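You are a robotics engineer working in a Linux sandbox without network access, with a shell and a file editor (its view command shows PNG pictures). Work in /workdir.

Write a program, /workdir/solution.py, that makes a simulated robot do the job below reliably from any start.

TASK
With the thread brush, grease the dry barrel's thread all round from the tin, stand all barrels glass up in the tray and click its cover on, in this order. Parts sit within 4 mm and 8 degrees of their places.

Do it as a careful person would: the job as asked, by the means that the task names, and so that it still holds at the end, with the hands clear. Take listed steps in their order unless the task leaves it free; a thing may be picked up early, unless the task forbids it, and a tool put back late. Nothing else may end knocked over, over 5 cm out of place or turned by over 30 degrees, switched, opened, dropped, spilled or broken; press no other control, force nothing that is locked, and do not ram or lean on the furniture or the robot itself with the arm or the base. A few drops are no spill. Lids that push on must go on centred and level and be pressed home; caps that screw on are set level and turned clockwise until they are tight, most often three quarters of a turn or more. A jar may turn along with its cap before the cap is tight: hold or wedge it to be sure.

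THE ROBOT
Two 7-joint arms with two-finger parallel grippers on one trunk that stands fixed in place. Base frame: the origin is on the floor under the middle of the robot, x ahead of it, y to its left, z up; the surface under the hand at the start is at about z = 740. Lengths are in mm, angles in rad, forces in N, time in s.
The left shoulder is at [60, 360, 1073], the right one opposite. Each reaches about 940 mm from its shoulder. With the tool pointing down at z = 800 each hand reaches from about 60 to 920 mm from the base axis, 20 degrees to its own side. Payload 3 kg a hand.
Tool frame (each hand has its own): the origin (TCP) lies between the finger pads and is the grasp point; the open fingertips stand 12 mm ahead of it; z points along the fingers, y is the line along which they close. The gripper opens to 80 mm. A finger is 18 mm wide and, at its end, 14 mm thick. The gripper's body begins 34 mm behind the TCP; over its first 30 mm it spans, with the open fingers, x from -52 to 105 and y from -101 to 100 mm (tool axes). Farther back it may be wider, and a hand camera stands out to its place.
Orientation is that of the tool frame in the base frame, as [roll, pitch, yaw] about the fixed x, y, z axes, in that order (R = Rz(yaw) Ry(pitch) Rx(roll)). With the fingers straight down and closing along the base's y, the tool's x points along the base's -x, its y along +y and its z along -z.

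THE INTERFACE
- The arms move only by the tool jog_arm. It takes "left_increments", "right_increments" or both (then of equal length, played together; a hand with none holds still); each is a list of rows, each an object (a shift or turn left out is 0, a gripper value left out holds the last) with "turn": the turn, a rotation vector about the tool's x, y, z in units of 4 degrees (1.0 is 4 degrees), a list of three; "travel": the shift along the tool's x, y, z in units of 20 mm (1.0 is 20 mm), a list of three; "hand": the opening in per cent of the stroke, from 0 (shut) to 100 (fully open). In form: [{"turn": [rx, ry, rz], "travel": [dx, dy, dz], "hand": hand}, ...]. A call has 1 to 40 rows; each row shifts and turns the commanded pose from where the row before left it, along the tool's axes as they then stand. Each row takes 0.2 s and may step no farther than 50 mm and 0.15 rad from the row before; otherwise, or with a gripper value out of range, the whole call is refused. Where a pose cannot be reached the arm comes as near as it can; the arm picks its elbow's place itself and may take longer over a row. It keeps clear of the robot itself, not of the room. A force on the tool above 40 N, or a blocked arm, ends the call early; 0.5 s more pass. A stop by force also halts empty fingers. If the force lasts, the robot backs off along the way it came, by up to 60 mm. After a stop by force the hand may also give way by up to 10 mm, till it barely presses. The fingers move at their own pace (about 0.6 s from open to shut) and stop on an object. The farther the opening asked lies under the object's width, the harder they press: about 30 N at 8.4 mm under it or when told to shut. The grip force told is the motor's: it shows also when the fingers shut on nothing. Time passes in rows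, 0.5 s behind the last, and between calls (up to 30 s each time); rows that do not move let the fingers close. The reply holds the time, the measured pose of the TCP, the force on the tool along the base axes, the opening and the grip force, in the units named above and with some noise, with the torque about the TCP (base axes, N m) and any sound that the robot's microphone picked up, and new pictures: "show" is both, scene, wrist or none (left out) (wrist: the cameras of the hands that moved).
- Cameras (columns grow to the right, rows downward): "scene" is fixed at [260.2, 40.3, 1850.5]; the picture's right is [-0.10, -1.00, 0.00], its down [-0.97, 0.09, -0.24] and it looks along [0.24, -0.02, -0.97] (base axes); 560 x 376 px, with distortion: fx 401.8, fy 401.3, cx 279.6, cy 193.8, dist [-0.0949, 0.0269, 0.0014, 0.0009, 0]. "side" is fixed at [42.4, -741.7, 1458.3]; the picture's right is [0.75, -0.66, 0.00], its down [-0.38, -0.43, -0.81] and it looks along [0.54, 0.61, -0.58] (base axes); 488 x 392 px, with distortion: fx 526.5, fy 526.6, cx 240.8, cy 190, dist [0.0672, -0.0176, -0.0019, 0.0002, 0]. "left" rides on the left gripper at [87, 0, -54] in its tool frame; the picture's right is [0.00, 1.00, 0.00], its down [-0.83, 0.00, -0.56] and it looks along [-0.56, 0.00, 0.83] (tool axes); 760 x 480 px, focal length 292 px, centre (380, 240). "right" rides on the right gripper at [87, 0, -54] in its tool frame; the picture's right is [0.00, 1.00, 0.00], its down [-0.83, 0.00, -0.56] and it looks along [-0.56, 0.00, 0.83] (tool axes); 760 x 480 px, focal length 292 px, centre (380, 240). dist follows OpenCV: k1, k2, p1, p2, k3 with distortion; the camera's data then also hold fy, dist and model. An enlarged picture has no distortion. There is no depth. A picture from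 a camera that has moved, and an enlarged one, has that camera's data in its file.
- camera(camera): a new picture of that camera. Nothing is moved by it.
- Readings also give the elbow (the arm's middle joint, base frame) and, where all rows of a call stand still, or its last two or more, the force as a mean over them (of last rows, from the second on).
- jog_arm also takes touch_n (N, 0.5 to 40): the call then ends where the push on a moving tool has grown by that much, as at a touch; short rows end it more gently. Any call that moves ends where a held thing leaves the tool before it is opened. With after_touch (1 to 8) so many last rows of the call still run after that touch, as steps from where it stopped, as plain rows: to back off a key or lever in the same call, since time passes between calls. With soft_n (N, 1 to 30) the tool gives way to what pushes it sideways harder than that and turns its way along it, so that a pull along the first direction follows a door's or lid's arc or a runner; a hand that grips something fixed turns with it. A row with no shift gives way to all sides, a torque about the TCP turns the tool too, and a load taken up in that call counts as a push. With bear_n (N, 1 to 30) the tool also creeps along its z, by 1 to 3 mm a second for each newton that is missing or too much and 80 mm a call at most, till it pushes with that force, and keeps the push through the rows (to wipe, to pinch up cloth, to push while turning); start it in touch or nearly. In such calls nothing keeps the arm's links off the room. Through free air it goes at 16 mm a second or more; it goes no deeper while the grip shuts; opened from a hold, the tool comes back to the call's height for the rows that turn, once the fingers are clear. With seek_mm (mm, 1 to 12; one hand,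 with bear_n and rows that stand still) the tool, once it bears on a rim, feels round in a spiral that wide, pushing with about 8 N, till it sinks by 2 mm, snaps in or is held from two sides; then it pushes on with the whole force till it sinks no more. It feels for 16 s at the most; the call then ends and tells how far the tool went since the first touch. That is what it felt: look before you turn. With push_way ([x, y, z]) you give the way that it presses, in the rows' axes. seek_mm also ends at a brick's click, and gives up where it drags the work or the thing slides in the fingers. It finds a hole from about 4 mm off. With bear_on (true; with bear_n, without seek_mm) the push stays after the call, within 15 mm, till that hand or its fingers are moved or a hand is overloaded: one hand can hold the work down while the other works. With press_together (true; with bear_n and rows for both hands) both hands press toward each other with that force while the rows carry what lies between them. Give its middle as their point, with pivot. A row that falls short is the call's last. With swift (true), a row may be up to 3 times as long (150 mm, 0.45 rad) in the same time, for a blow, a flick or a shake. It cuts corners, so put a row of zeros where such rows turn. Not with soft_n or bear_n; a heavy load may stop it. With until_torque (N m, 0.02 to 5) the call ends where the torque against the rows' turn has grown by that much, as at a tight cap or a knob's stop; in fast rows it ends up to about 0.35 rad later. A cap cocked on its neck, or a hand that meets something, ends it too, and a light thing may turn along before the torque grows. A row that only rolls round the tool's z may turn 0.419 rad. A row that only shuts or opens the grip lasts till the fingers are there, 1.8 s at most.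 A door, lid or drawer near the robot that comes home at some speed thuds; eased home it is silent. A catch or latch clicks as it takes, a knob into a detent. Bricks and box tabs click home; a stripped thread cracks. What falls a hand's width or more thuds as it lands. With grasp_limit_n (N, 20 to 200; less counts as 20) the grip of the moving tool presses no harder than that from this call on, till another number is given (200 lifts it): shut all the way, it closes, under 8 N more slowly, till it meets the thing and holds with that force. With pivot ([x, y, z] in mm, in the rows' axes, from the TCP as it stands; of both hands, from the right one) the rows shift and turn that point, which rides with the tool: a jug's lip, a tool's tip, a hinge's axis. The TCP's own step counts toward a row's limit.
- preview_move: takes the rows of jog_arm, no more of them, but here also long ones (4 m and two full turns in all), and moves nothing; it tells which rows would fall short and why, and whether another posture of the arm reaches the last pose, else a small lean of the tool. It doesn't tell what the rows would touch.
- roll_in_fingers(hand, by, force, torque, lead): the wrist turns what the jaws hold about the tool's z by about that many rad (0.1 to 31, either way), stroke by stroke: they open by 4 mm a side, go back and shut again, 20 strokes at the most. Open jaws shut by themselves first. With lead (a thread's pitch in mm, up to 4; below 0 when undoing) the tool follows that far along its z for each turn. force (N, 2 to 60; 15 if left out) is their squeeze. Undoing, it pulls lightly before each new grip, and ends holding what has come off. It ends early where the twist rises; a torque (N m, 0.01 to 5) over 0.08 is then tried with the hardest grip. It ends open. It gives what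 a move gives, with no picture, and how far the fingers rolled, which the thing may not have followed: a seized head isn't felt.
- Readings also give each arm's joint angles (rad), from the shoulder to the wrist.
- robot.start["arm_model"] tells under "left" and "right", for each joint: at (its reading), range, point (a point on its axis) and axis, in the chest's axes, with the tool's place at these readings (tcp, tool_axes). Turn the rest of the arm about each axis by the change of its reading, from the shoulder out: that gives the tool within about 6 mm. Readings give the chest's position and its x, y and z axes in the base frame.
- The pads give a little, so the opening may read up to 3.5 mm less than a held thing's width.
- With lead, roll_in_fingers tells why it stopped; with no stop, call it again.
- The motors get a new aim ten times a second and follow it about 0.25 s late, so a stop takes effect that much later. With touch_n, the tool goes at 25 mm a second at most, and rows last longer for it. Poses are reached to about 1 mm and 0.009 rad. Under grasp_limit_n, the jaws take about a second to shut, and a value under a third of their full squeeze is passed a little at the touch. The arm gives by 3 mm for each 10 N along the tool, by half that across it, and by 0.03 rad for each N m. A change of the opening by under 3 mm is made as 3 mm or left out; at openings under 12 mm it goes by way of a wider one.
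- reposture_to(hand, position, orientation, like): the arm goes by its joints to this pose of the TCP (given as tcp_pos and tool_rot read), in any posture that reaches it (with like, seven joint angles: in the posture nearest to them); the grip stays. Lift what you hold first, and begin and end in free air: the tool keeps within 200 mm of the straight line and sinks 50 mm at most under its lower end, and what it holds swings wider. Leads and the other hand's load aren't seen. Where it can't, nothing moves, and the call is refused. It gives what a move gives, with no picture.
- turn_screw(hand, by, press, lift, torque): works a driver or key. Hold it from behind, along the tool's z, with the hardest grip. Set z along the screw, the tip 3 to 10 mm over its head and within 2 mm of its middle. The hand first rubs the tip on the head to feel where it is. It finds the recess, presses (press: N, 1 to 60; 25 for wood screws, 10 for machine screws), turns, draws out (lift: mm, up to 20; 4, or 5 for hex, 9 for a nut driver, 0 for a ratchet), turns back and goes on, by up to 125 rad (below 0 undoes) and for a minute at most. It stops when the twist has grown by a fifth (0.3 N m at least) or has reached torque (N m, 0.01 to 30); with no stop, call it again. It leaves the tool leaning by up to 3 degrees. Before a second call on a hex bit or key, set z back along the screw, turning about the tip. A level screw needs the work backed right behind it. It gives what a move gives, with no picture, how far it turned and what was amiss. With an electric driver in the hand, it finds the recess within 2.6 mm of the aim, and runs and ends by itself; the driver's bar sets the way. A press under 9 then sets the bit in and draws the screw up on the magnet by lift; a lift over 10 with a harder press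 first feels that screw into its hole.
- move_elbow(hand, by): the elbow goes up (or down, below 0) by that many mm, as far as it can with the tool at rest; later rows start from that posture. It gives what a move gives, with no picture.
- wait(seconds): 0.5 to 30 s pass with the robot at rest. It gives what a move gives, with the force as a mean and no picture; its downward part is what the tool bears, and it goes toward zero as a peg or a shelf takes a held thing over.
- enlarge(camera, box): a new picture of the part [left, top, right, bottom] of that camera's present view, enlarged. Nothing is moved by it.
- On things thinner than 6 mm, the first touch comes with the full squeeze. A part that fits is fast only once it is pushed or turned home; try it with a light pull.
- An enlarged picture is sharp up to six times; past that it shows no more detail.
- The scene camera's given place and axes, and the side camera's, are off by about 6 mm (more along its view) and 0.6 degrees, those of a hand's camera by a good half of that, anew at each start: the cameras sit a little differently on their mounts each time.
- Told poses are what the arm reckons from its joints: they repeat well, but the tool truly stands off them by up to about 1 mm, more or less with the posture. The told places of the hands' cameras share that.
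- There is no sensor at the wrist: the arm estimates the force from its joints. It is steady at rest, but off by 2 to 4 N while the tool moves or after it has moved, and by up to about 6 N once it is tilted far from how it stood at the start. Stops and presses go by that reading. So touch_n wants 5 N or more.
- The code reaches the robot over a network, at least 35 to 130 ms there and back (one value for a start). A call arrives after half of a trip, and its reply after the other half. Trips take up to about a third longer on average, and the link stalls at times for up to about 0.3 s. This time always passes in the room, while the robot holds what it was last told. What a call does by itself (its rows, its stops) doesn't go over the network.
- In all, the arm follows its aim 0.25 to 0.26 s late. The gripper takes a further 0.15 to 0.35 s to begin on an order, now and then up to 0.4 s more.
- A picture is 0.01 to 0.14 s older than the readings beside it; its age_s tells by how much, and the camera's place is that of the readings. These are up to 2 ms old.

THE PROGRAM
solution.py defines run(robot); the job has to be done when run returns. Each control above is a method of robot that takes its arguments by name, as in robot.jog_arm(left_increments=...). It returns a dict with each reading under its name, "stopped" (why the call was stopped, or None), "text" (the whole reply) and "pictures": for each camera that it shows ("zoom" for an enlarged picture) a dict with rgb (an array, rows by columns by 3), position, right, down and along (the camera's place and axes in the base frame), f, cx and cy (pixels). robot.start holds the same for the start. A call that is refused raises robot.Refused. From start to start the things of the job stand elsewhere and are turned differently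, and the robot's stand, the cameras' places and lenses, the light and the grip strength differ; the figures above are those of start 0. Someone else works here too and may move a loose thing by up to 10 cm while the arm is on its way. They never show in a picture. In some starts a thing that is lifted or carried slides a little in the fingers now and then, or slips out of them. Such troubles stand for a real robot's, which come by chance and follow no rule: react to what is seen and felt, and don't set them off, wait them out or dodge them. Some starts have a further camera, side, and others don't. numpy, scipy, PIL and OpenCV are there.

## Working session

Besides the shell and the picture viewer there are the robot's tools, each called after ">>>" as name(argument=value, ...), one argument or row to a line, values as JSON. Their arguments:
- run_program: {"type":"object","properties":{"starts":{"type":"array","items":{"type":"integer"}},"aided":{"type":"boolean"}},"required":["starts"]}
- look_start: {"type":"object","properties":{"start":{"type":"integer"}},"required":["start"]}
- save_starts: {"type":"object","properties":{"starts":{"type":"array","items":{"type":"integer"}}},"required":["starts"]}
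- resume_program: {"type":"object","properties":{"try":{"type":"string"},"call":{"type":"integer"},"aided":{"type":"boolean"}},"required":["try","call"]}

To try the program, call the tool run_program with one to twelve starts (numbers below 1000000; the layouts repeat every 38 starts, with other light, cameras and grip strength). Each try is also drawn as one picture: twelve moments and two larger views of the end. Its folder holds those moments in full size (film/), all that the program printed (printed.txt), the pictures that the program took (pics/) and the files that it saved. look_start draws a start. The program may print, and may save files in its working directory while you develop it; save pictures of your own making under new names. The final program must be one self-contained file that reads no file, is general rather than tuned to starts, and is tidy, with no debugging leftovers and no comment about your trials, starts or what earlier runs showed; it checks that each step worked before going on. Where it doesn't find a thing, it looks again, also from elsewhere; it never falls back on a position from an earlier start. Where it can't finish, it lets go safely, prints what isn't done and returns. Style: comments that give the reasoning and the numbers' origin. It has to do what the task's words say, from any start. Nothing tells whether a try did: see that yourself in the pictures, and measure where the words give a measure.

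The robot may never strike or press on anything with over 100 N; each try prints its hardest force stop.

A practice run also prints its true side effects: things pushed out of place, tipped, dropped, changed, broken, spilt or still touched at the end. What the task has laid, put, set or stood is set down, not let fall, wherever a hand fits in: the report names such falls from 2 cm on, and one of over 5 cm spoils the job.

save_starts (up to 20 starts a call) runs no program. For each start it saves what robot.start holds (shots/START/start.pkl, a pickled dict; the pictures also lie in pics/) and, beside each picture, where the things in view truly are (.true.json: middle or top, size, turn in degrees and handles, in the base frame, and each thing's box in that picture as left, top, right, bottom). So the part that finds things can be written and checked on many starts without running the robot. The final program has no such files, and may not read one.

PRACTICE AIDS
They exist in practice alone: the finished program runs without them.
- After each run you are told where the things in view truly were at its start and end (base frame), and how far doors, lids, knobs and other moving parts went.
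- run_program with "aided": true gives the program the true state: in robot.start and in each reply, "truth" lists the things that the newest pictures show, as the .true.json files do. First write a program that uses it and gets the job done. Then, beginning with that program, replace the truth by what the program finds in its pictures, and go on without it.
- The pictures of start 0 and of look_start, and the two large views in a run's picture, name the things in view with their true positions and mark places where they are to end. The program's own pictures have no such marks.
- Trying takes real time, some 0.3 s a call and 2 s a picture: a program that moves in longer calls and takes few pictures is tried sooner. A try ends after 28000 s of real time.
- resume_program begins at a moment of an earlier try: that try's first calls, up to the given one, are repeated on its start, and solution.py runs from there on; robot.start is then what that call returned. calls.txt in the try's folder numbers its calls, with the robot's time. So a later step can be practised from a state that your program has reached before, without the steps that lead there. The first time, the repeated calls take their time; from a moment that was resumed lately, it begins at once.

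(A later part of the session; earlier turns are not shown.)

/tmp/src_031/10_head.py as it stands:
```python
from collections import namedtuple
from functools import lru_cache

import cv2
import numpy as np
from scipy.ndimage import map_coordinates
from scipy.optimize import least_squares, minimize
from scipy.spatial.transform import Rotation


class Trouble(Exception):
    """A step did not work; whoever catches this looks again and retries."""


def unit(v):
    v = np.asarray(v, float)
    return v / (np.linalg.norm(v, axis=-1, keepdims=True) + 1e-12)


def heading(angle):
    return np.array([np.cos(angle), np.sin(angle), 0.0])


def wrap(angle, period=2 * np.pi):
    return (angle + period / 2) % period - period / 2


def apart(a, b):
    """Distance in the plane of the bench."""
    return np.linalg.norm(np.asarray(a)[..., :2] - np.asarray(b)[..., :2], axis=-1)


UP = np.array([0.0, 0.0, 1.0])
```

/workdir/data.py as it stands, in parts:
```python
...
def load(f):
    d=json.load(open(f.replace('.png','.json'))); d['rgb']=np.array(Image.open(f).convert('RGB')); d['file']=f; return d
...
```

```bash
cd /workdir; awk '$1>=118 && $1<=146' runs/049_start101/drift.txt; echo; awk '$1>=178 && $1<=200' runs/049_start101/drift.txt; grep "^plan" runs/049_start101/out.txt | head -8 | cut -c1-130; python3 - <<'EOF'
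import json,numpy as np
np.set_printoptions(suppress=True,precision=2,linewidth=170)
L=json.load(open('runs/049_start101/log.json'))['log']
for s in L:
    if 118<s['n']<160 and s['tag']!='survey': print(s['n'],s['tag'],np.array(s['qs']['left']),np.array(s['qs']['right']))
EOF
sed -n '133,140p' runs/049_start101/calls.txt; ls runs/049_start101/film
```

```text
118 r take [-0.8  0.1  0.2] [-1.  0. -2.] [ 0.1 -1.1 -0.2] 28.1
119 r take [-0. -0.  0.] [-2.  0. -1.] [ 1.7 -1.2  0.1] 7.8
120 r take [ 0.4 -0.2 -0.1] [-1.  0. -2.] [-0.2 -0.5 -0.2] 7.8
121 r travel [0.2 0.  0.3] [ 2. -3. -2.] [-0.3 -0.6 -1.6] 7.8
122 l roll_to [ 0.2 -0.3  0.1] [ 4.  2. -2.] [0.6 0.2 0.5] 22.9
124 l roll_to [ 0.7 -0.2  0.2] [ 8.  0. -2.] [ 0.2 -1.1  1. ] 22.9
126 r travel [-0.6 -0.1 -0.4] [-1.  3.  2.] [-0.6 -0.9 -1.3] 7.8
128 r dip [-0.3 -0.6  0.2] [-1. -1.  6.] [-0.5  0.3 -1.3] 7.8
129 r dip [ 0.4 -0.5  1.1] [-3.  3. -2.] [-1.2 -2.   3.2] 7.8
130 r dip [ 0.5  0.8 -0.9] [-3. -2. -2.] [-0.1 -0.5 -1. ] 7.8
131 r travel [-0.7  0.4 -1. ] [ 2. -2.  6.] [-0.5 -1.  -0.8] 7.8
132 l roll_to [ 0.1 -0.5  0. ] [ 1. -0. -2.] [-0.7 -0.4  0.4] 22.9
134 l roll_to [-0.2 -0.8  0.3] [-8. -5. -2.] [ 0.9 -1.  -0.3] 22.9
136 l roll_to [0.1 0.5 0.6] [ 7. -2.  2.] [-0.3 -0.4  0.3] 22.9
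137 r stroke [  4.9 -36.9   3.3] [-14. -20.  13.] [-0.9 -2.2 -1.3] 7.8
138 r travel [-0.4  0.6  0.2] [  8.   0. -11.] [-1.1 -0.2 -1.5] 7.8
139 r lower [ 0.4  0.5 -0. ] [  7.   1. -11.] [-0.6 -0.6 -0.5] 7.8
140 r lower [0.2 0.4 3.8] [1. 2. 2.] [-0.2 -0.5 -0.4] 7.8
141 r release [0. 0. 0.] [0. 0. 0.] [-0.3 -0.6 -0.2] 25.5
142 r release [ 0.3 -0.3  0.2] [ 0. -2.  0.] [ 0.4 -1.4 -1.7] 25.5
143 r travel [-0.5  0.1  0.2] [0. 2. 2.] [ 0.2  0.  -1.3] 25.5
144 r park [-0.7  0.2  0.1] [-2.  2. -1.] [-0.6 -1.4 -0.6] 25.5
146 l travel [ 0.6  0.6 -0.7] [-1. -0.  2.] [ 0.5 -0.4  1.2] 22.9

178 l take [ 0.4 -0.2 -0.1] [-3. -0. -2.] [ 0.5 -0.2  1.4] 37.0
179 l take [ 0. -0. -0.] [-1. -0. -1.] [ 0.5 -0.1  1.4] 22.9
180 l take [0.2 0.1 0.5] [-4. -0. -2.] [-0.3 -0.7  0.3] 22.9
181 l travel [0.1 0.2 0.9] [-2.  2. -6.] [ 2.  -0.8  1.5] 22.9
182 r travel [ 0.5 -0.1  0.4] [-1. -3. -2.] [ 0.3 -0.3 -1.3] 27.8
184 r travel [-0.3  0.8  0.2] [ 1.  0. -1.] [-0.5  0.4 -0.2] 27.8
185 r take [-1.1 -1.6  0.5] [ 1.  0. -1.] [ 0.4 -0.3 -0.8] 27.8
186 r take [0.2 0.  0.1] [-1.  0. -1.] [ 2.  -0.1 -0.8] 7.8
187 r take [-1.1 -0.4 -0.1] [ 1.  0. -1.] [-0.4  0.1 -2.6] 7.8
188 r travel [  0.3 -32.4   0.6] [-3. -1.  2.] [ 0.2 -0.6 -0.5] 7.8
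189 r travel [ 0.6 -0.2 -1.1] [-0.  3.  6.] [-0.5  0.3 -1.1] 7.8
190 r lower [ 0.5 -0.   0.2] [ 3.  1. -2.] [-0.1 -2.  -0.2] 7.8
191 r lower [ 0.7 -0.2  1.5] [ 1.  7. -4.] [0.  0.7 2.2] 7.8
192 r release [ 0.1  0.1 -0.3] [ 0. -3. -0.] [-0.6 -0.5 -1. ] 25.5
193 r release [-0.3 -0.  -0.4] [ 0. -4. -0.] [ 0.8 -1.4 -1.5] 25.5
194 r travel [ 0.2 -0.6 -0.5] [2. 2. 4.] [ 0.3 -0.1 -1.2] 25.5
195 r park [ 0.7  0.4 -0.1] [2. 4. 4.] [-0.7  0.2 -1. ] 25.5
197 l travel [-0.  -0.3 -0.6] [ 8. -2.  2.] [ 0.8 -0.1  0.3] 22.9
198 l lower [-0.4 -0.6 20.8] [-1. -3.  2.] [ 0.1 -1.   1. ] 0.0
199 l release [0.  0.  0.1] [ 0.  1. -0.] [ 0.  -1.   0.8] 31.8
200 l release [ 0.   0.2 -0.6] [0. 1. 2.] [ 0.3 -1.1  0.4] 31.8
plan 23 t 42 grease 0 left 0.1 [607.7, 209.7, 787.0, -0.8, 0.0] [482.0, 112.0, 860.0, 0.0, 0.0]
plan 47 t 101 grease 0 left 0.1 [680.3, 210.3, 787.0, -0.8, 0.0] [484.0, 114.0, 860.0, 0.0, 0.0]
plan 107 t 230 grease 0 left 0.4 [481.7, 112.1, 787.0, -1.2, 0.0] [504.0, 202.0, 860.0, 0.0, 0.0]
plan 174 t 379 grease 0 left 0.4 [480.3, 112.3, 787.0, -1.1, 0.0] [502.0, 200.0, 860.0, 0.0, 0.0]
plan 223 t 497 grease 0 left 0.4 [479.9, 113.2, 787.0, -1.1, 0.0] [502.0, 200.0, 860.0, 0.0, 0.0]
plan 273 t 619 grease 0 left 0.4 [479.9, 111.6, 787.0, -1.2, 0.0] [502.0, 200.0, 860.0, 0.0, 0.0]
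plan 425 t 930 grease 0 left 0.6 [501.5, 198.4, 787.0, -1.7, 0.0] [482.0, 112.0, 860.0, 0.0, 0.0]
plan 447 t 984 grease 0 left 0.4 [501.7, 198.7, 787.0, -1.7, 0.0] [709.7, -25.2, 791.0, -1.1, 0.0]
123 grease>measure_brush [504.2 201.7 860.1   0.6   0.   -0. ] [504.2   22.2  828.3    1.57   0.43  -0.  ]
125 grease>measure_brush [504.7  201.8  860.2   -2.99   0.    -0.  ] [504.2   22.2  828.3    1.57   0.43  -0.  ]
127 grease>load_brush>dip [504.7  201.8  860.2   -2.99   0.    -0.  ] [ 483.3  -214.7   886.6     1.57    0.      0.  ]
133 grease>load_brush>measure_brush [504.1 201.5 860.   -3.   -0.   -0. ] [502.5   20.4  828.7    1.57   0.8    0.01]
135 grease>load_brush>measure_brush [503.8  201.2  860.3    0.59  -0.01  -0.  ] [502.5   20.4  828.7    1.57   0.8    0.01]
133 296.7 s camera
134 299.5 s jog_arm
135 299.6 s camera
136 302.7 s jog_arm
137 303.8 s jog_arm
138 306.2 s jog_arm
139 309.1 s jog_arm
140 311.7 s jog_arm
00_0s.png
01_40s.png
02_90s.png
03_148s.png
04_212s.png
05_309s.png
06_441s.png
07_612s.png
08_838s.png
09_981s.png
10_1151s.png
11_1333s.png
```

View /workdir/runs/049_start101/film.png

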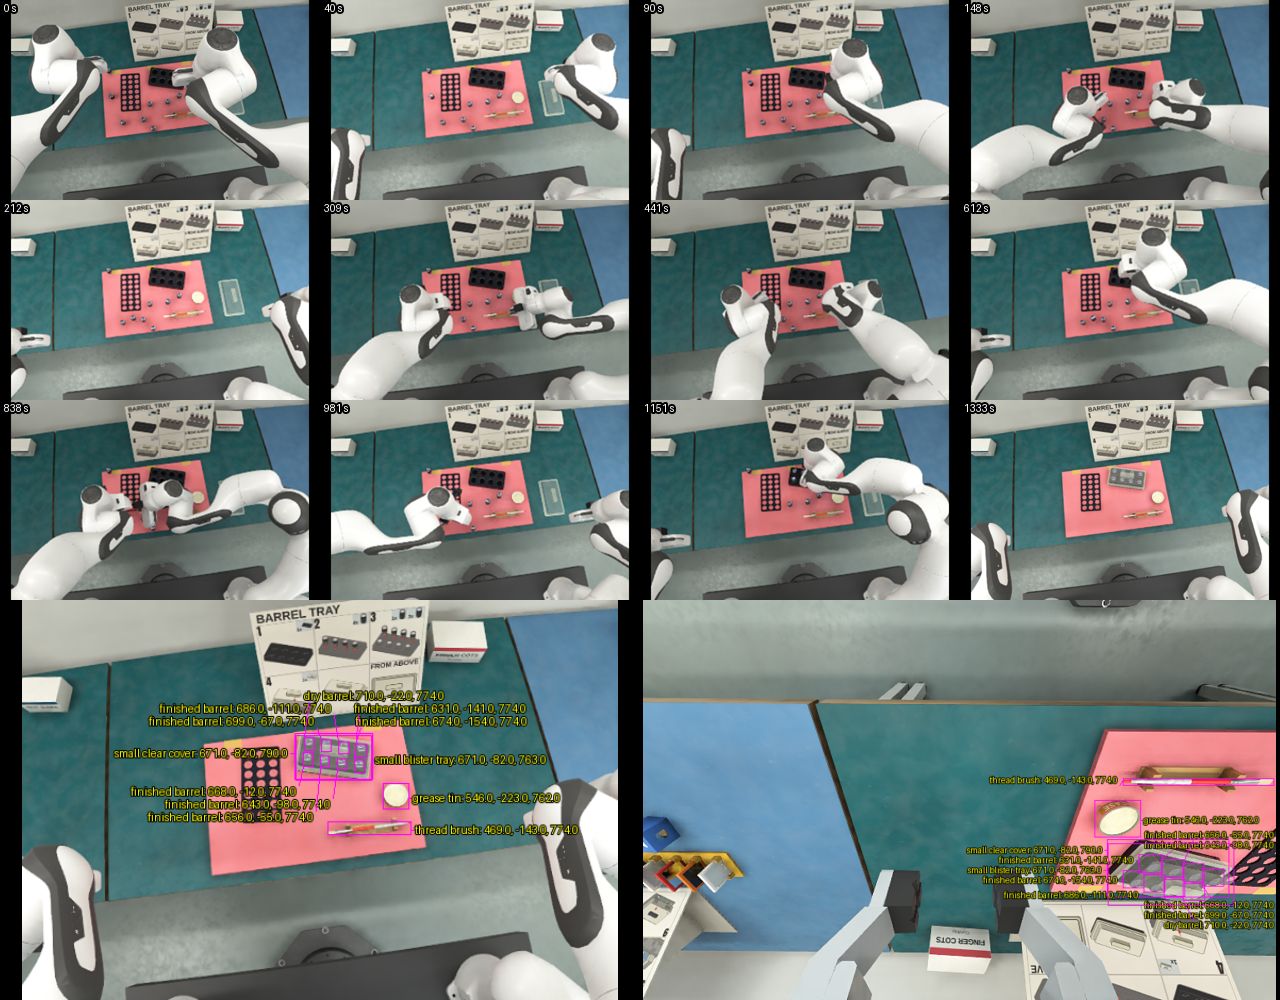

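```bash
cd /workdir && ls && wc -l src/*.py && cat mk.sh && cat src/10_head.py src/20_arm.py
```

```text
__pycache__
core.py
data.py
lay.py
lay.txt
lib0.py
meas.py
mk.sh
off0.npy
par.sh
pics
rep.py
runs
sheet.py
shots
show.sh
solution.py
src
start0
surv.sh
t1.py
t10.py
t11.py
t12.py
t13.py
t14.py
t15.py
t16.py
t17.py
t18.py
t2.py
t3.py
t4.py
t5.py
t6.py
t7.py
t8.py
t9.py
t_dbg.py
t_find.py
t_plan.py
t_scene.py
t_surv.py
t_util.py
view
vis0.py
   35 src/10_head.py
  174 src/20_arm.py
   76 src/30_shapes.py
   88 src/40_view.py
  475 src/50_find.py
  216 src/60_scene.py
  510 src/70_job.py
   28 src/dev_c1.py
   18 src/dev_c2.py
    5 src/dev_c3.py
   44 src/dev_collect.py
   10 src/dev_cov.py
    7 src/dev_cov2.py
   33 src/dev_drop.py
   16 src/dev_drop2.py
   17 src/dev_g.py
   51 src/dev_log.py
   18 src/dev_s.py
    9 src/dev_s2.py
   64 src/dev_tmp.py
 1894 total
#!/bin/bash
# usage: mk.sh [dev file]  -> builds solution.py
cd /workdir; cat src/[0-9]*.py > core.py
if [ -n "$1" ]; then cat core.py src/$1 > solution.py; else cp core.py solution.py; fi
python3 -m py_compile solution.py
from collections import namedtuple
from contextlib import suppress
from functools import lru_cache

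import cv2
import numpy as np
from scipy.ndimage import map_coordinates
from scipy.optimize import least_squares, minimize
from scipy.spatial.transform import Rotation


class Trouble(Exception):
    """A step did not work; whoever catches this looks again and retries."""


def unit(v):
    v = np.asarray(v, float)
    return v / (np.linalg.norm(v, axis=-1, keepdims=True) + 1e-12)


def heading(angle):
    return np.array([np.cos(angle), np.sin(angle), 0.0])


def wrap(angle, period=2 * np.pi):
    return (angle + period / 2) % period - period / 2


def apart(a, b):
    """Distance in the plane of the bench."""
    return np.linalg.norm(np.asarray(a)[..., :2] - np.asarray(b)[..., :2], axis=-1)


UP = np.array([0.0, 0.0, 1.0])

# --------------------------------------------------------------------------
# The arms
# --------------------------------------------------------------------------
# A pose is (x, y, z, yaw, lean, side). With all angles 0 the fingers point down and the camera
# is on the robot's side. Yaw gives the heading, the way that the camera looks; lean tips the
# fingers toward the heading. Yaw is never wrapped, since the wrist cannot turn for ever.
FINGERS_DOWN = np.diag([-1.0, 1.0, -1.0])
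CAMERA_AT = np.array([87.0, 0.0, -54.0])
CAMERA_AXES = np.array([[0, 1, 0], [-0.8272, 0, -0.5619], [-0.5619, 0, 0.8272]]).T


def pose(place, yaw=0.0, lean=0.0):
    """One pose, or one for each of many yaws."""
    return np.stack(np.broadcast_arrays(*place[:3], yaw, lean, 0.0), -1).astype(float)


def axes(q):
    """The tool's axes (as columns) of one pose or of many."""
    return Rotation.from_euler('ZYX', q[..., 3:] * [1, -1, 1]).as_matrix() @ FINGERS_DOWN


def to_room(q, points):
    return points @ np.swapaxes(axes(q), -1, -2) + q[..., None, :3]


def to_tool(q, points):
    return (points - q[:3]) @ axes(q)


def moved(q, shift):
    return q + np.concatenate([shift, np.zeros_like(shift)], -1)


def at_height(q, z):
    return moved(q, (z - q[..., 2:3]) * UP)


def pose_for(place, in_tool, yaw, lean):
    """The pose that brings a point riding with the tool to the given place."""
    q = pose(place, yaw, lean)
    return moved(q, -axes(q) @ in_tool)


def path_through(poses, step, turn):
    """Poses after the first along straight legs, no farther apart than step mm and turn rad."""
    path = []
    for a, b in zip(poses, poses[1:]):
        n = int(np.ceil(max(np.linalg.norm((b - a)[:3]) / step, np.abs((b - a)[3:]).sum() / turn, 1e-6)))
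        path += [a + (b - a) * (i + 1) / n for i in range(n)]
    return path


class Arm:
    def __init__(self, robot, name):
        self.robot, self.name, self.sign = robot, name, 1 if name == 'left' else -1
        self.shoulder = np.array([60.0, 360.0 * self.sign, 1073.0])
        self.park_pose = pose((380, 480 * self.sign, 1020))
        self.mount_error = np.zeros(6)
        self.load = None
        self.missed = []  # poses that it failed to get to
        self.reply = robot.start
        self.q = np.zeros(6)
        self.q = self.measured()

    def reading(self, what):
        return np.array(self.reply[f'{self.name}_{what}'], float)

    def measured(self, among=None):
        """The measured pose, its yaw counted like that of the nearest pose among those given."""
        turn = Rotation.from_euler('xyz', self.reading('tool_rot')).as_matrix() @ FINGERS_DOWN
        q = np.r_[self.reading('tcp_pos'), Rotation.from_matrix(turn).as_euler('ZYX') * [1, -1, 1]]
        near = min(among or [self.q], key=lambda p: np.linalg.norm(p[:3] - q[:3]) + 50 * abs(wrap(p[3] - q[3])))
        q[3] = near[3] + wrap(q[3] - near[3])
        return q

    def width(self):
        return float(self.reading('gripper_width'))

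    def clicked(self):
        return any('heard' in line and ('snap' in line or 'click' in line) for line in self.reply['text'].splitlines())

    def bearing(self, place):
        d = np.asarray(place)[..., :2] - self.shoulder[:2]
        return np.arctan2(d[..., 1], d[..., 0])

    def yaws(self, place):
        """Headings that the wrist can take over this place; its range is lopsided."""
        return self.bearing(place) - self.sign * np.arange(-1.8, 3.45, 0.13)

    def ease(self, qs):
        """How far inside the arm's range each pose lies: below 0 is out of it, 1 is comfortable.

        Link lengths are those of robot.start['arm_model']. The elbow is taken as straight above the
        line from shoulder to wrist; the arm picks its own, so preview_move has the last word."""
        qs = np.atleast_2d(qs)
        tool = axes(qs)
        z = tool[..., 2]
        flange = qs[:, :3] - 207 * z
        forearm = unit(flange - self.shoulder)
        for _ in range(4):
            out = unit(forearm - z * np.sum(forearm * z, 1, keepdims=True))
            line = flange - 88 * out - self.shoulder
            span = np.linalg.norm(line, axis=1)
            cosine = (span ** 2 + 392.8 ** 2 - 326.6 ** 2) / (2 * span * 392.8)
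            dip = (np.arccos(np.clip(cosine, -1, 1)) + 0.212)[:, None]
            line = unit(line)
            forearm = line * np.cos(dip) - unit(UP - line * line[:, 2:]) * np.sin(dip)
        bend = np.arctan2(np.sum(forearm * out, 1), np.sum(forearm * z, 1))
        roll = np.arctan2(np.sum(out * tool[..., 1], 1), -np.sum(out * tool[..., 0], 1))
        nominal = self.bearing(qs) - qs[:, 3]
        roll = self.sign * (nominal + wrap(roll - nominal))
        return np.min([(711 - span) / 25, (bend - 0.25) / 0.25, (3.5 - roll) / 0.4, (roll + 1.93) / 0.4,
                       (span - 250) / 50, np.ones(len(qs))], axis=0)

    def rows(self, path):
        rows = []
        for a, b in zip([self.q] + path, path):
            turn = Rotation.from_matrix(axes(a).T @ axes(b)).as_rotvec()
            rows.append({'travel': (to_tool(a, b[:3]) / 20).tolist(), 'turn': (np.degrees(turn) / 4).tolist()})
        return rows

    def can_follow(self, *poses):
        rows = self.rows(path_through([self.q, *poses], 250, 0.7))
        try:
            return 'every row is in reach' in self.robot.preview_move(**{self.name + '_increments': rows})['text']
        except self.robot.Refused:
            return False

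    def go(self, *poses, opening=None, step=40, turn=0.14, rest=1, **options):
        """Move through the poses (opening in mm); returns whether the tool got there.

        Rows count from the commanded pose, which is not told: self.q is its estimate. The measured
        pose strays from it by 0.5 mm and 0.005 rad, so it only partly corrects the estimate."""
        path = path_through([self.q, *poses], step, turn)
        path += [path[-1] if path else self.q] * rest
        while path:
            part, path = path[:40], path[40:]
            rows = self.rows(part)
            if opening is not None:
                rows[0]['hand'] = opening / 0.8
            self.reply = self.robot.jog_arm(**{self.name + '_increments': rows}, **options)
            if self.reply['stopped'] or 'out of reach' in self.reply['text']:
                self.q = self.measured([self.q] + part)
                if not self.reply['stopped']:
                    self.missed += poses[-1:]
                return False
            self.q = part[-1] + (self.measured(part[-1:]) - part[-1]) * np.repeat([0.7, 0.4], 3)
        return True

    def move(self, *poses, **options):
        if not self.go(*poses, **options):
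            raise Trouble(f"the {self.name} arm did not get there ({self.reply['stopped'] or 'out of reach'})")

    def raise_elbow(self):
        """The elbow swivels of itself over many moves, and may end up in the other arm's way."""
        if self.reading('elbow')[2] < self.shoulder[2] + 290:
            with suppress(self.robot.Refused):
                self.reply = self.robot.move_elbow(hand=self.name, by=150)

    def seek(self, force, radius):
        """Press straight down and feel round in a spiral till the load sinks into its place."""
        self.go(rest=5, bear_n=force, seek_mm=radius, push_way=(-UP @ axes(self.q)).tolist())
        self.q = self.measured()

    def look(self):
        return View(self.robot.camera(camera=self.name)['pictures'][self.name], self)

    def look_closely(self, place, size):
        """An enlarged picture of so many mm round a place."""
        d = (to_tool(self.q, place) - CAMERA_AT) @ CAMERA_AXES
        middle, half = [380, 240] + 292 * d[:2] / d[2], 292 * size / 2 / d[2]
        box = np.r_[middle - half, middle + half].clip(0, [760, 480] * 2)
        return View(self.robot.enlarge(camera=self.name, box=box.round().astype(int).tolist())['pictures']['zoom'], self)
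```

```bash
cd /workdir && cat src/70_job.py | sed -n 1,420p
```

```text
# --------------------------------------------------------------------------
# The job
# --------------------------------------------------------------------------
# The brush is held 140 mm from its tip, the hand leaning 22 degrees: the wrist can then both
# point it steeply into the tin and hold it nearly level.
BRUSH_GRIP, BRUSH_LEAN = -35.0, np.radians(22)
ROLL = (0.6, -3.0)
FOOT_UNDER_HAND = TIPS_OVER_FOOT + 12
THREAD_ROWS = (9.0, 15.5)
COVER_HOVER = HOVER + 15
PATIENCE = 9


class Job:
    def __init__(self, robot):
        self.robot = robot
        self.left, self.right = self.arms = [Arm(robot, 'left'), Arm(robot, 'right')]
        self.scene = None
        self.greased = self.cover_is_on = self.closed = False
        self.work_place = self.foot = self.brush_line = self.brush_home = None
        self.rows_to_brush, self.coats, self.dip_depth = list(THREAD_ROWS), 0, 2.5

    # ---- moving ----------------------------------------------------------
    def other(self, arm):
        return self.left if arm is self.right else self.right

    def travel(self, arm, goal, **options):
        """Rise clear of everything and go to a raised pose; near the other hand, go straight and don't turn."""
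        def stand_off(q):
            return moved(q, [0, arm.sign * max(0, 240 - apart(q, self.other(arm).q)), 0])
        start = at_height(arm.q, max(arm.q[2], HOVER))
        if arm.q[2] < HOVER - 30:  # in a call of its own, since the arm cuts corners
            arm.move(start, step=15, rest=0)
        way = self.scene.route(arm, stand_off(start), stand_off(goal), arm.load) if self.scene else []
        arm.move(start, stand_off(start), *way, goal, **options)

    def park(self, arm):
        if np.linalg.norm((arm.q - arm.park_pose)[:3]) > 20:
            self.travel(arm, at_height(arm.park_pose, max(HOVER + 60, arm.q[2])), rest=0)
            arm.move(arm.park_pose)
            arm.raise_elbow()

    def first_feasible(self, plans):
        """The cheapest plan that the arm itself says it can follow, the other arm drawn aside."""
        for plan in sorted(plans, key=lambda plan: plan.cost)[:25]:
            self.park(self.other(plan.arm))
            way = [at_height(plan.arm.q, max(plan.arm.q[2], HOVER))]
            for q in [plan.put] if plan.arm.load else [plan.take, plan.put]:
                way += self.scene.route(plan.arm, way[-1], at_height(q, HOVER)) + [q, at_height(q, HOVER)]
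            if plan.arm.can_follow(*way):
                return plan
        raise Trouble('no way to reach it')

    def holds(self, arm):
        return arm.load is not None and abs(arm.width() - arm.load.width) < 2.5

    def check_hold(self, arm):
        if not self.holds(arm):
            raise Trouble(f'the {arm.name} hand has lost its hold')

    def take(self, arm, thing, q, width, hover=HOVER):
        """Go down round the thing, shut the fingers and lift it; width is what they should then read."""
        if not arm.go(q, step=5, touch_n=10):
            # Touching down up to 4 mm early, as on the hole plate, still leaves a good grip.
            if not arm.reply['stopped'] or arm.measured()[2] > q[2] + 4:
                arm.missed.append(q)
                raise Trouble('the fingers did not get all the way down')
            q = at_height(q, arm.measured()[2] + 1)
            arm.move(q)
        arm.load = Load(thing, to_tool(q, thing.points()), q, width)
        arm.move(opening=0, rest=5)
        self.check_hold(arm)
        arm.move(at_height(q, hover), step=15)
        self.check_hold(arm)

    def lower(self, arm, q):
        """Lower the load by touch to 1.5 mm past its place; returns how far above that it came to rest."""
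        if arm.go(at_height(q, q[2] + 24), step=5, rest=0, touch_n=9):
            arm.go(at_height(q, q[2] - 1.5), step=3, touch_n=8)
        return arm.measured()[2] - q[2]

    def release(self, arm):
        arm.go(opening=arm.load.width + 9 if arm.load.width > 15 else 26, rest=4)
        arm.load = None
        arm.move(at_height(arm.q, HOVER), step=15, rest=0)

    def put_back(self, arm):
        if self.holds(arm):
            q = arm.load.back_to
            self.travel(arm, at_height(q, HOVER + 15))
            # At the limit of its reach the arm may fall short on the way down; a little nearer it doesn't.
            for nearer in (0, 6, 12):
                if self.lower(arm, moved(q, -nearer * heading(arm.bearing(q)))) < 3 or arm.reply['stopped']:
                    break
            if arm.load.thing is self.scene.brush:
                self.scene.brush = self.brush_home
        if arm.load:
            self.release(arm)

    def let_go(self, arm):
        """The last resort: set down by touch what is still held, right where it is."""
        if self.holds(arm):
            arm.go(at_height(arm.q, BENCH + tip_depth(arm.q[4])), step=5, touch_n=8)
        if arm.load:
            self.release(arm)

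    def clear_hands(self):
        """Put back whatever is held and draw both arms aside."""
        for arm in (self.right, self.left):
            try:
                self.put_back(arm)
            except Trouble:
                self.let_go(arm)
            self.park(arm)

    # ---- looking ---------------------------------------------------------
    def survey(self, shift):
        """Look at the bench from all round with both hands' cameras; shift moves the viewpoints."""
        self.left.move(pose((400 + 2 * shift, 3 * shift, 1060)), opening=80)
        views = [self.left.look()]
        mat = find_mat(views)
        if mat is None:
            raise Trouble('the mat is not to be seen')
        x, y = mat.place[:2] + [25 - abs(shift), 10 + shift]
        for arm in self.arms:
            s = arm.sign
            stops = [pose((x - 70, y + 100 * s, 990)), pose((x - 40, y + 200 * s, 990), -1.57 * s),
                     pose((x, y + 110 * s, 990), -3.1 * s)]
            for q in stops + [pose((x - 70, y - 380, 990))] * (arm is self.right):
                arm.go(q, opening=80)
                views.append(arm.look())
            arm.move(arm.park_pose)
            arm.raise_elbow()
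        old, self.scene = self.scene, Scene(views, self.arms, self.brush_home, self.scene)
        self.brush_home = self.scene.brush_home
        barrels = self.scene.barrels
        if self.scene.stray:
            self.lift_off_tray()
            raise Trouble('a barrel had fallen onto the tray')
        if self.scene.missing:
            raise Trouble(f'{self.scene.missing} of the barrels not seen on the bench or in a pocket')
        if not self.greased:
            if self.scene.filled.any():
                raise Trouble('the dry barrel has fallen into the tray')
            # A partly greased barrel may look finished, so those known as finished are ruled out first.
            known = [b.place for b in old.barrels if not b.dry] if old and any(b.dry for b in old.barrels) else []
            unknown = [b for b in barrels if all(apart(b.place, place) > 8 for place in known)]
            min(unknown or barrels, key=lambda b: greasiness(views, b.place, b.axis)).dry = True

    def check_tray(self, arm, trust):
        if not self.scene.tray.is_in_place(self.scene.hide_seated([arm.look()]), trust):
            raise Trouble('the tray has been moved')

    # ---- barrels ---------------------------------------------------------
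    def take_barrel(self, arm, barrel, q):
        self.travel(arm, at_height(q, HOVER), opening=WIDE)
        seen, views = Barrel(barrel.place, barrel.axis), [arm.look()]
        if not seen.refine(views) or apart(seen.place, barrel.place) > 6:
            arm.missed.append(q)  # if it is there after all, another side will show it better
            raise Trouble('a barrel is not where it was')
        if barrel.staged and barrel.upright and seen.is_reversed(views):
            raise Trouble('a barrel has been stood on its glass')
        # One view is good to 1.1 mm and the survey to 0.8 mm; a barrel set down since is less certain.
        shift = (0.7 if barrel.staged else 0.35) * (seen.place - barrel.place)
        q = moved(q, shift)
        q[3] += np.cross(barrel.axis, seen.axis)[2]
        barrel.place, barrel.axis = barrel.place + shift, seen.axis
        arm.move(at_height(q, HOVER), rest=0)
        self.take(arm, barrel, q, 23)

    def deliver(self, plan):
        """Set the held barrel down as planned: in a pocket, or on the mat to be taken anew."""
        scene, arm, barrel, q = self.scene, plan.arm, plan.arm.load.thing, plan.put
        pocket = next((k for k in range(len(POCKETS)) if apart(scene.seated(k).place, plan.result.place) < 5), None)
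        self.travel(arm, at_height(q, HOVER))
        if pocket is not None:
            self.check_tray(arm, 0.4)
            q = moved(q, scene.seated(pocket).place - plan.result.place)
            arm.move(at_height(q, HOVER), rest=0)
        self.check_hold(arm)
        # A pocket has 1.5 mm of play. Its rim stops the foot 18 mm short or the thread 13 mm short, so it
        # may take two searches to get in. A barrel that has slid in the fingers touches down early too.
        height, before = self.lower(arm, q), np.inf
        while pocket is not None and self.holds(arm) and 7 < height < min(before - 2, 30):
            arm.seek(9, 4)
            height, before = arm.q[2] - q[2], height
            print('   lower*', height.round(1))
        self.check_hold(arm)
        if height > 11:
            raise Trouble('a barrel did not go down into its place')
        self.release(arm)
        if pocket is None:
            barrel.place, barrel.axis, barrel.staged = plan.result.place, plan.result.axis, True
        else:
            scene.filled[pocket] = True
            scene.barrels.remove(barrel)

    def lift_off_tray(self):
        """Move a barrel that has fallen onto the tray to the mat, or first a seated one that is in its way."""
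        scene, barrel = self.scene, self.scene.stray
        results = scene.stands(barrel) if barrel.upright else scene.layings(self.arms, barrel)
        plans = scene.carries(self.arms, barrel, results, 5)
        if not plans and scene.filled.any():
            pocket = min(np.flatnonzero(scene.filled), key=lambda k: apart(scene.seated(k).place, barrel.place))
            scene.barrels.append(barrel)
            scene.stray, scene.filled[pocket] = scene.seated(pocket), False
            return self.lift_off_tray()
        _, arm, take, put, _ = self.first_feasible(plans)
        self.travel(arm, at_height(take, HOVER), opening=NARROW)
        self.check_tray(arm, 0)
        self.take(arm, barrel, take, 23)
        arm.load = arm.load._replace(back_to=put)
        self.put_back(arm)

    def with_stagings(self, barrel, plans):
        """The plans, and if none is easy, also those that first move the barrel to a handier place."""
        if min([NO_WAY] + [plan.cost for plan in plans]) > 3.5 and not (barrel.staged and barrel.upright):
            return plans + self.scene.stagings(self.arms, barrel)
        return plans

    def seat_next(self):
        barrel = min(self.scene.barrels, key=lambda b: (not b.staged, not b.upright, b.place[0]))
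        plan = self.first_feasible(self.with_stagings(barrel, self.scene.seatings(self.arms, barrel)))
        self.take_barrel(plan.arm, barrel, plan.take)
        self.deliver(plan)

    # ---- greasing --------------------------------------------------------
    def take_dry_barrel(self):
        """The left hand must hold it straight from above, to roll it about its own axis."""
        barrel = next(b for b in self.scene.barrels if b.dry)
        for _ in range(4):
            grips = self.scene.grips(self.left, barrel, [0.0]) if barrel.upright else []
            plans = [Plan(cost, self.left, take, pose(self.work_place), None) for cost, take in grips]
            plan = self.first_feasible(self.with_stagings(barrel, plans))
            self.take_barrel(plan.arm, barrel, plan.take)
            if plan.result is None:
                return
            self.deliver(plan)
        raise Trouble('the dry barrel is out of reach')

    def take_brush(self):
        arm, expected = self.right, self.scene.brush
        yaw = wrap(expected.yaw - 0.8) + 0.8
        self.travel(arm, pose(at_height(pose(expected.place), HOVER + 15), yaw - np.pi / 2), opening=28)
        brush = find_brush([arm.look()], [expected.place[2]])
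        if brush is None or apart(brush.place, expected.place) > 8:
            raise Trouble('the brush is not where it was')
        self.scene.brush = brush
        if apart(brush.place, self.brush_home.place) < 8:
            self.brush_home = brush
        q = pose(brush.at([BRUSH_GRIP, 0, 0])[0], yaw + wrap(brush.yaw - yaw), BRUSH_LEAN)
        q[2] = max(q[2], ground_under(self.scene.mat, q[:3]) + tip_depth(BRUSH_LEAN) + 1.5)
        self.travel(arm, at_height(q, HOVER + 15))
        self.take(arm, brush, q, 7.5, HOVER + 15)
        self.note_brush_line(to_tool(q, brush.at([[BRUSH_GRIP, 0, 0], [BRUSH_HALF, 0, 0]])))

    def note_brush_line(self, line):
        """Note how the brush lies in the hand, and with it the pose that lays it level on its rest."""
        self.brush_line, home = line, self.brush_home
        q = self.brush_pose(home.at([BRUSH_HALF, 0, 0])[0], 0, wrap(home.yaw - 0.8) + 0.8)
        self.right.load = self.right.load._replace(back_to=q)

    def brush_pose(self, tip, elevation, yaw=np.pi / 2):
        """The right hand's pose that puts the brush's tip there, pointing up by the elevation."""
        grip, end = self.brush_line
        way = unit(end - grip)
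        return pose_for(tip, end, yaw, elevation + np.arctan2(way[2], -way[0]))

    def roll_to(self, yaw, turn=0.4):
        self.left.move(pose(self.work_place, yaw), turn=turn)
        self.check_hold(self.left)

    def nearer_first(self, rolls):
        return sorted(rolls, key=lambda roll: abs(roll - self.left.q[3]))

    def measure_brush(self):
        """Show the brush to the left camera from both sides, for it pivots in the fingers under 3 N."""
        arm = self.right
        self.travel(arm, self.brush_pose(self.foot + [0, -40, 10], 0.05))
        self.check_hold(arm)
        views = []
        for roll in self.nearer_first(ROLL):
            self.roll_to(roll)
            views.append(self.left.look())
        line = find_brush_line(views, *to_room(arm.q, self.brush_line))
        if line is None:
            raise Trouble('the brush is not to be seen in the hand')
        self.note_brush_line(to_tool(arm.q, line))
        # Whatever error the camera has, it shifts the barrel as it does the tuft.
        self.foot = self.work_place - (FOOT_UNDER_HAND + find_slide(views, self.left.load.points)) * UP
        print('   slide', (self.work_place - self.foot)[2].round(1) - 35)
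        tuft = line[1] - np.arange(3, 12)[:, None] * unit(line[1] - line[0])
        return mean([mean(view.sample('cream', tuft)) for view in views])

    def dip(self):
        arm, tin = self.right, self.scene.tin
        self.travel(arm, pose(tin.place + [-60, 10, 135], np.pi / 2))
        if not tin.refine([arm.look()]):
            raise Trouble('the tin is not where it was')
        above = self.brush_pose(tin.place + 60 * UP, -0.78)
        arm.move(above, moved(above, -35 * UP), rest=0)
        arm.go(moved(above, (GREASE_LEVEL - self.dip_depth - 60) * UP), step=3, rest=2, touch_n=10)
        arm.move(above, rest=0)

    def load_brush(self):
        """Dip till the tuft is cream: its blue is 0.6 of its green when dry, and 0.8 with grease on."""
        for _ in range(3):
            self.dip()
            cream = self.measure_brush()
            print('   cream', cream)
            if cream > 0.68:
                return
            self.dip_depth = min(self.dip_depth + 2, 7)
        raise Trouble('the brush takes up no grease')

    def stroke(self, side, row):
        """Lay the tuft's side against the thread and roll the barrel past it, to and fro."""
        def beside(gap, past, height=row):
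            return self.brush_pose(self.foot + [side * gap, past, height], 0.14)

        def force_at(gap, height):
            self.right.move(beside(gap, 5, height), step=8, rest=3)
            return -side * self.right.reply['left_wrist_force'][0]
        if beside(24, 5)[4] < 0.38:  # more upright than that, the right hand would be in the left one's sweep
            raise Trouble('the brush has turned in the fingers')
        # The roll that pulls along the brush draws the tuft down by 2.5 mm, so it comes last and starts higher.
        start, end = ROLL[::side]
        self.roll_to(start)
        self.right.move(beside(24, -30), beside(24, 5), rest=0)
        try:
            for roll, height in ((end, row), (start, row + 1.5)):
                # The tuft touches at 17 mm from the axis and gives by 0.6 N/mm. It needs about 3 N to stay
                # in touch all the way round, which the left arm reads well while it rests.
                free, gap = force_at(24, height), 13.0
                while (push := force_at(gap, height) - free) < 2.6 and gap > 9.5:
                    gap -= min((3.2 - push) / 0.6, 2)
                print('   contact', side, round(gap, 1), round(push, 1), round(free, 1))
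                if push < 1.5:
                    raise Trouble('the brush does not touch the thread')
                self.roll_to(roll, turn=0.11)
        finally:
            self.right.move(beside(24, 5), beside(24, -30), rest=0)
        self.check_hold(self.right)

    def coat_is_whole(self):
        """Turn the barrel before the right camera, which keeps clear of the left hand's sweep."""
        self.travel(self.right, pose(self.foot + [0, -150, 15], np.pi / 2, 0.52), opening=80)
        views = []
        for roll in np.linspace(*self.nearer_first((1.2, -3.7)), 5):
            self.roll_to(roll)
            views.append(self.right.look_closely(self.foot + 14 * UP, 70))
        # An even coat reads 0.85 or more, a thin patch under 0.8 and a bare one under 0.3. Light alone
        # may pull the reading down, so less is asked of each further coat.
        self.coats += 1
        print('   coat', thinnest_coat(views, self.foot))
        return thinnest_coat(views, self.foot) > max(0.88 - 0.08 * self.coats, 0.6)

    def grease(self):
        scene = self.scene
        self.work_place = scene.work_place()
        self.take_dry_barrel()
        self.travel(self.left, pose(self.work_place, ROLL[0]))
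        self.foot = self.work_place - FOOT_UNDER_HAND * UP
        if self.rows_to_brush:
            self.take_brush()
            print('   cream', self.measure_brush())
        while self.rows_to_brush:
            for side in (-1, 1):
                self.load_brush()
                self.stroke(side, self.rows_to_brush[0])
            self.rows_to_brush.pop(0)
        self.put_back(self.right)
        if not self.coat_is_whole():
            self.rows_to_brush = list(THREAD_ROWS)
            raise Trouble('the thread is not greased all round')
        self.greased = True
        self.park(self.right)
        barrel = self.left.load.thing
        plans = scene.deliveries(self.left, barrel, self.left.load.back_to, scene.pockets(self.arms) + scene.stands(barrel))
        self.deliver(self.first_feasible(plans))

    def tidy_brush(self):
        """Lay the brush back on its rest if it has fallen or been moved."""
        if np.linalg.norm(self.scene.brush.place - self.brush_home.place) > 15:
            self.park(self.left)
            self.take_brush()
            self.put_back(self.right)

    # ---- the cover -------------------------------------------------------
    def look_round(self, arm, thing):
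        views = []
        for q in self.scene.viewpoints(arm, thing):
            self.travel(arm, q, opening=80)
            views.append(arm.look())
        return views

    def take_cover(self):
        """Measure tray and cover with the hand that is to join them, take the cover, and return the plan."""
        scene = self.scene
        arm = self.first_feasible(plan for arm in self.arms for plan in scene.cover_plans(arm)).arm
        views = self.look_round(arm, scene.tray)
        if glass_in_pockets(views, scene.tray).min() < 0.4:
            raise Trouble('a pocket shows no glass')
        if not scene.tray.refine(scene.hide_seated(views)):
            raise Trouble('the tray is not where it was')
        if not scene.cover.refine(self.look_round(arm, scene.cover)):
            raise Trouble('the cover is not where it was')
        plan = self.first_feasible(scene.cover_plans(arm))
        self.travel(arm, at_height(plan.take, HOVER), opening=WIDE)
        if not scene.cover.is_in_place([arm.look()]):
            raise Trouble('the cover has been moved')
        self.take(arm, scene.cover, plan.take, 21.5, COVER_HOVER)
        return plan

    def lay_cover_on(self, arm, put):
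        """Lower the cover onto the tray by touch; it doesn't matter if it slips out once it is over it."""
        try:
            self.travel(arm, at_height(put, COVER_HOVER))
```

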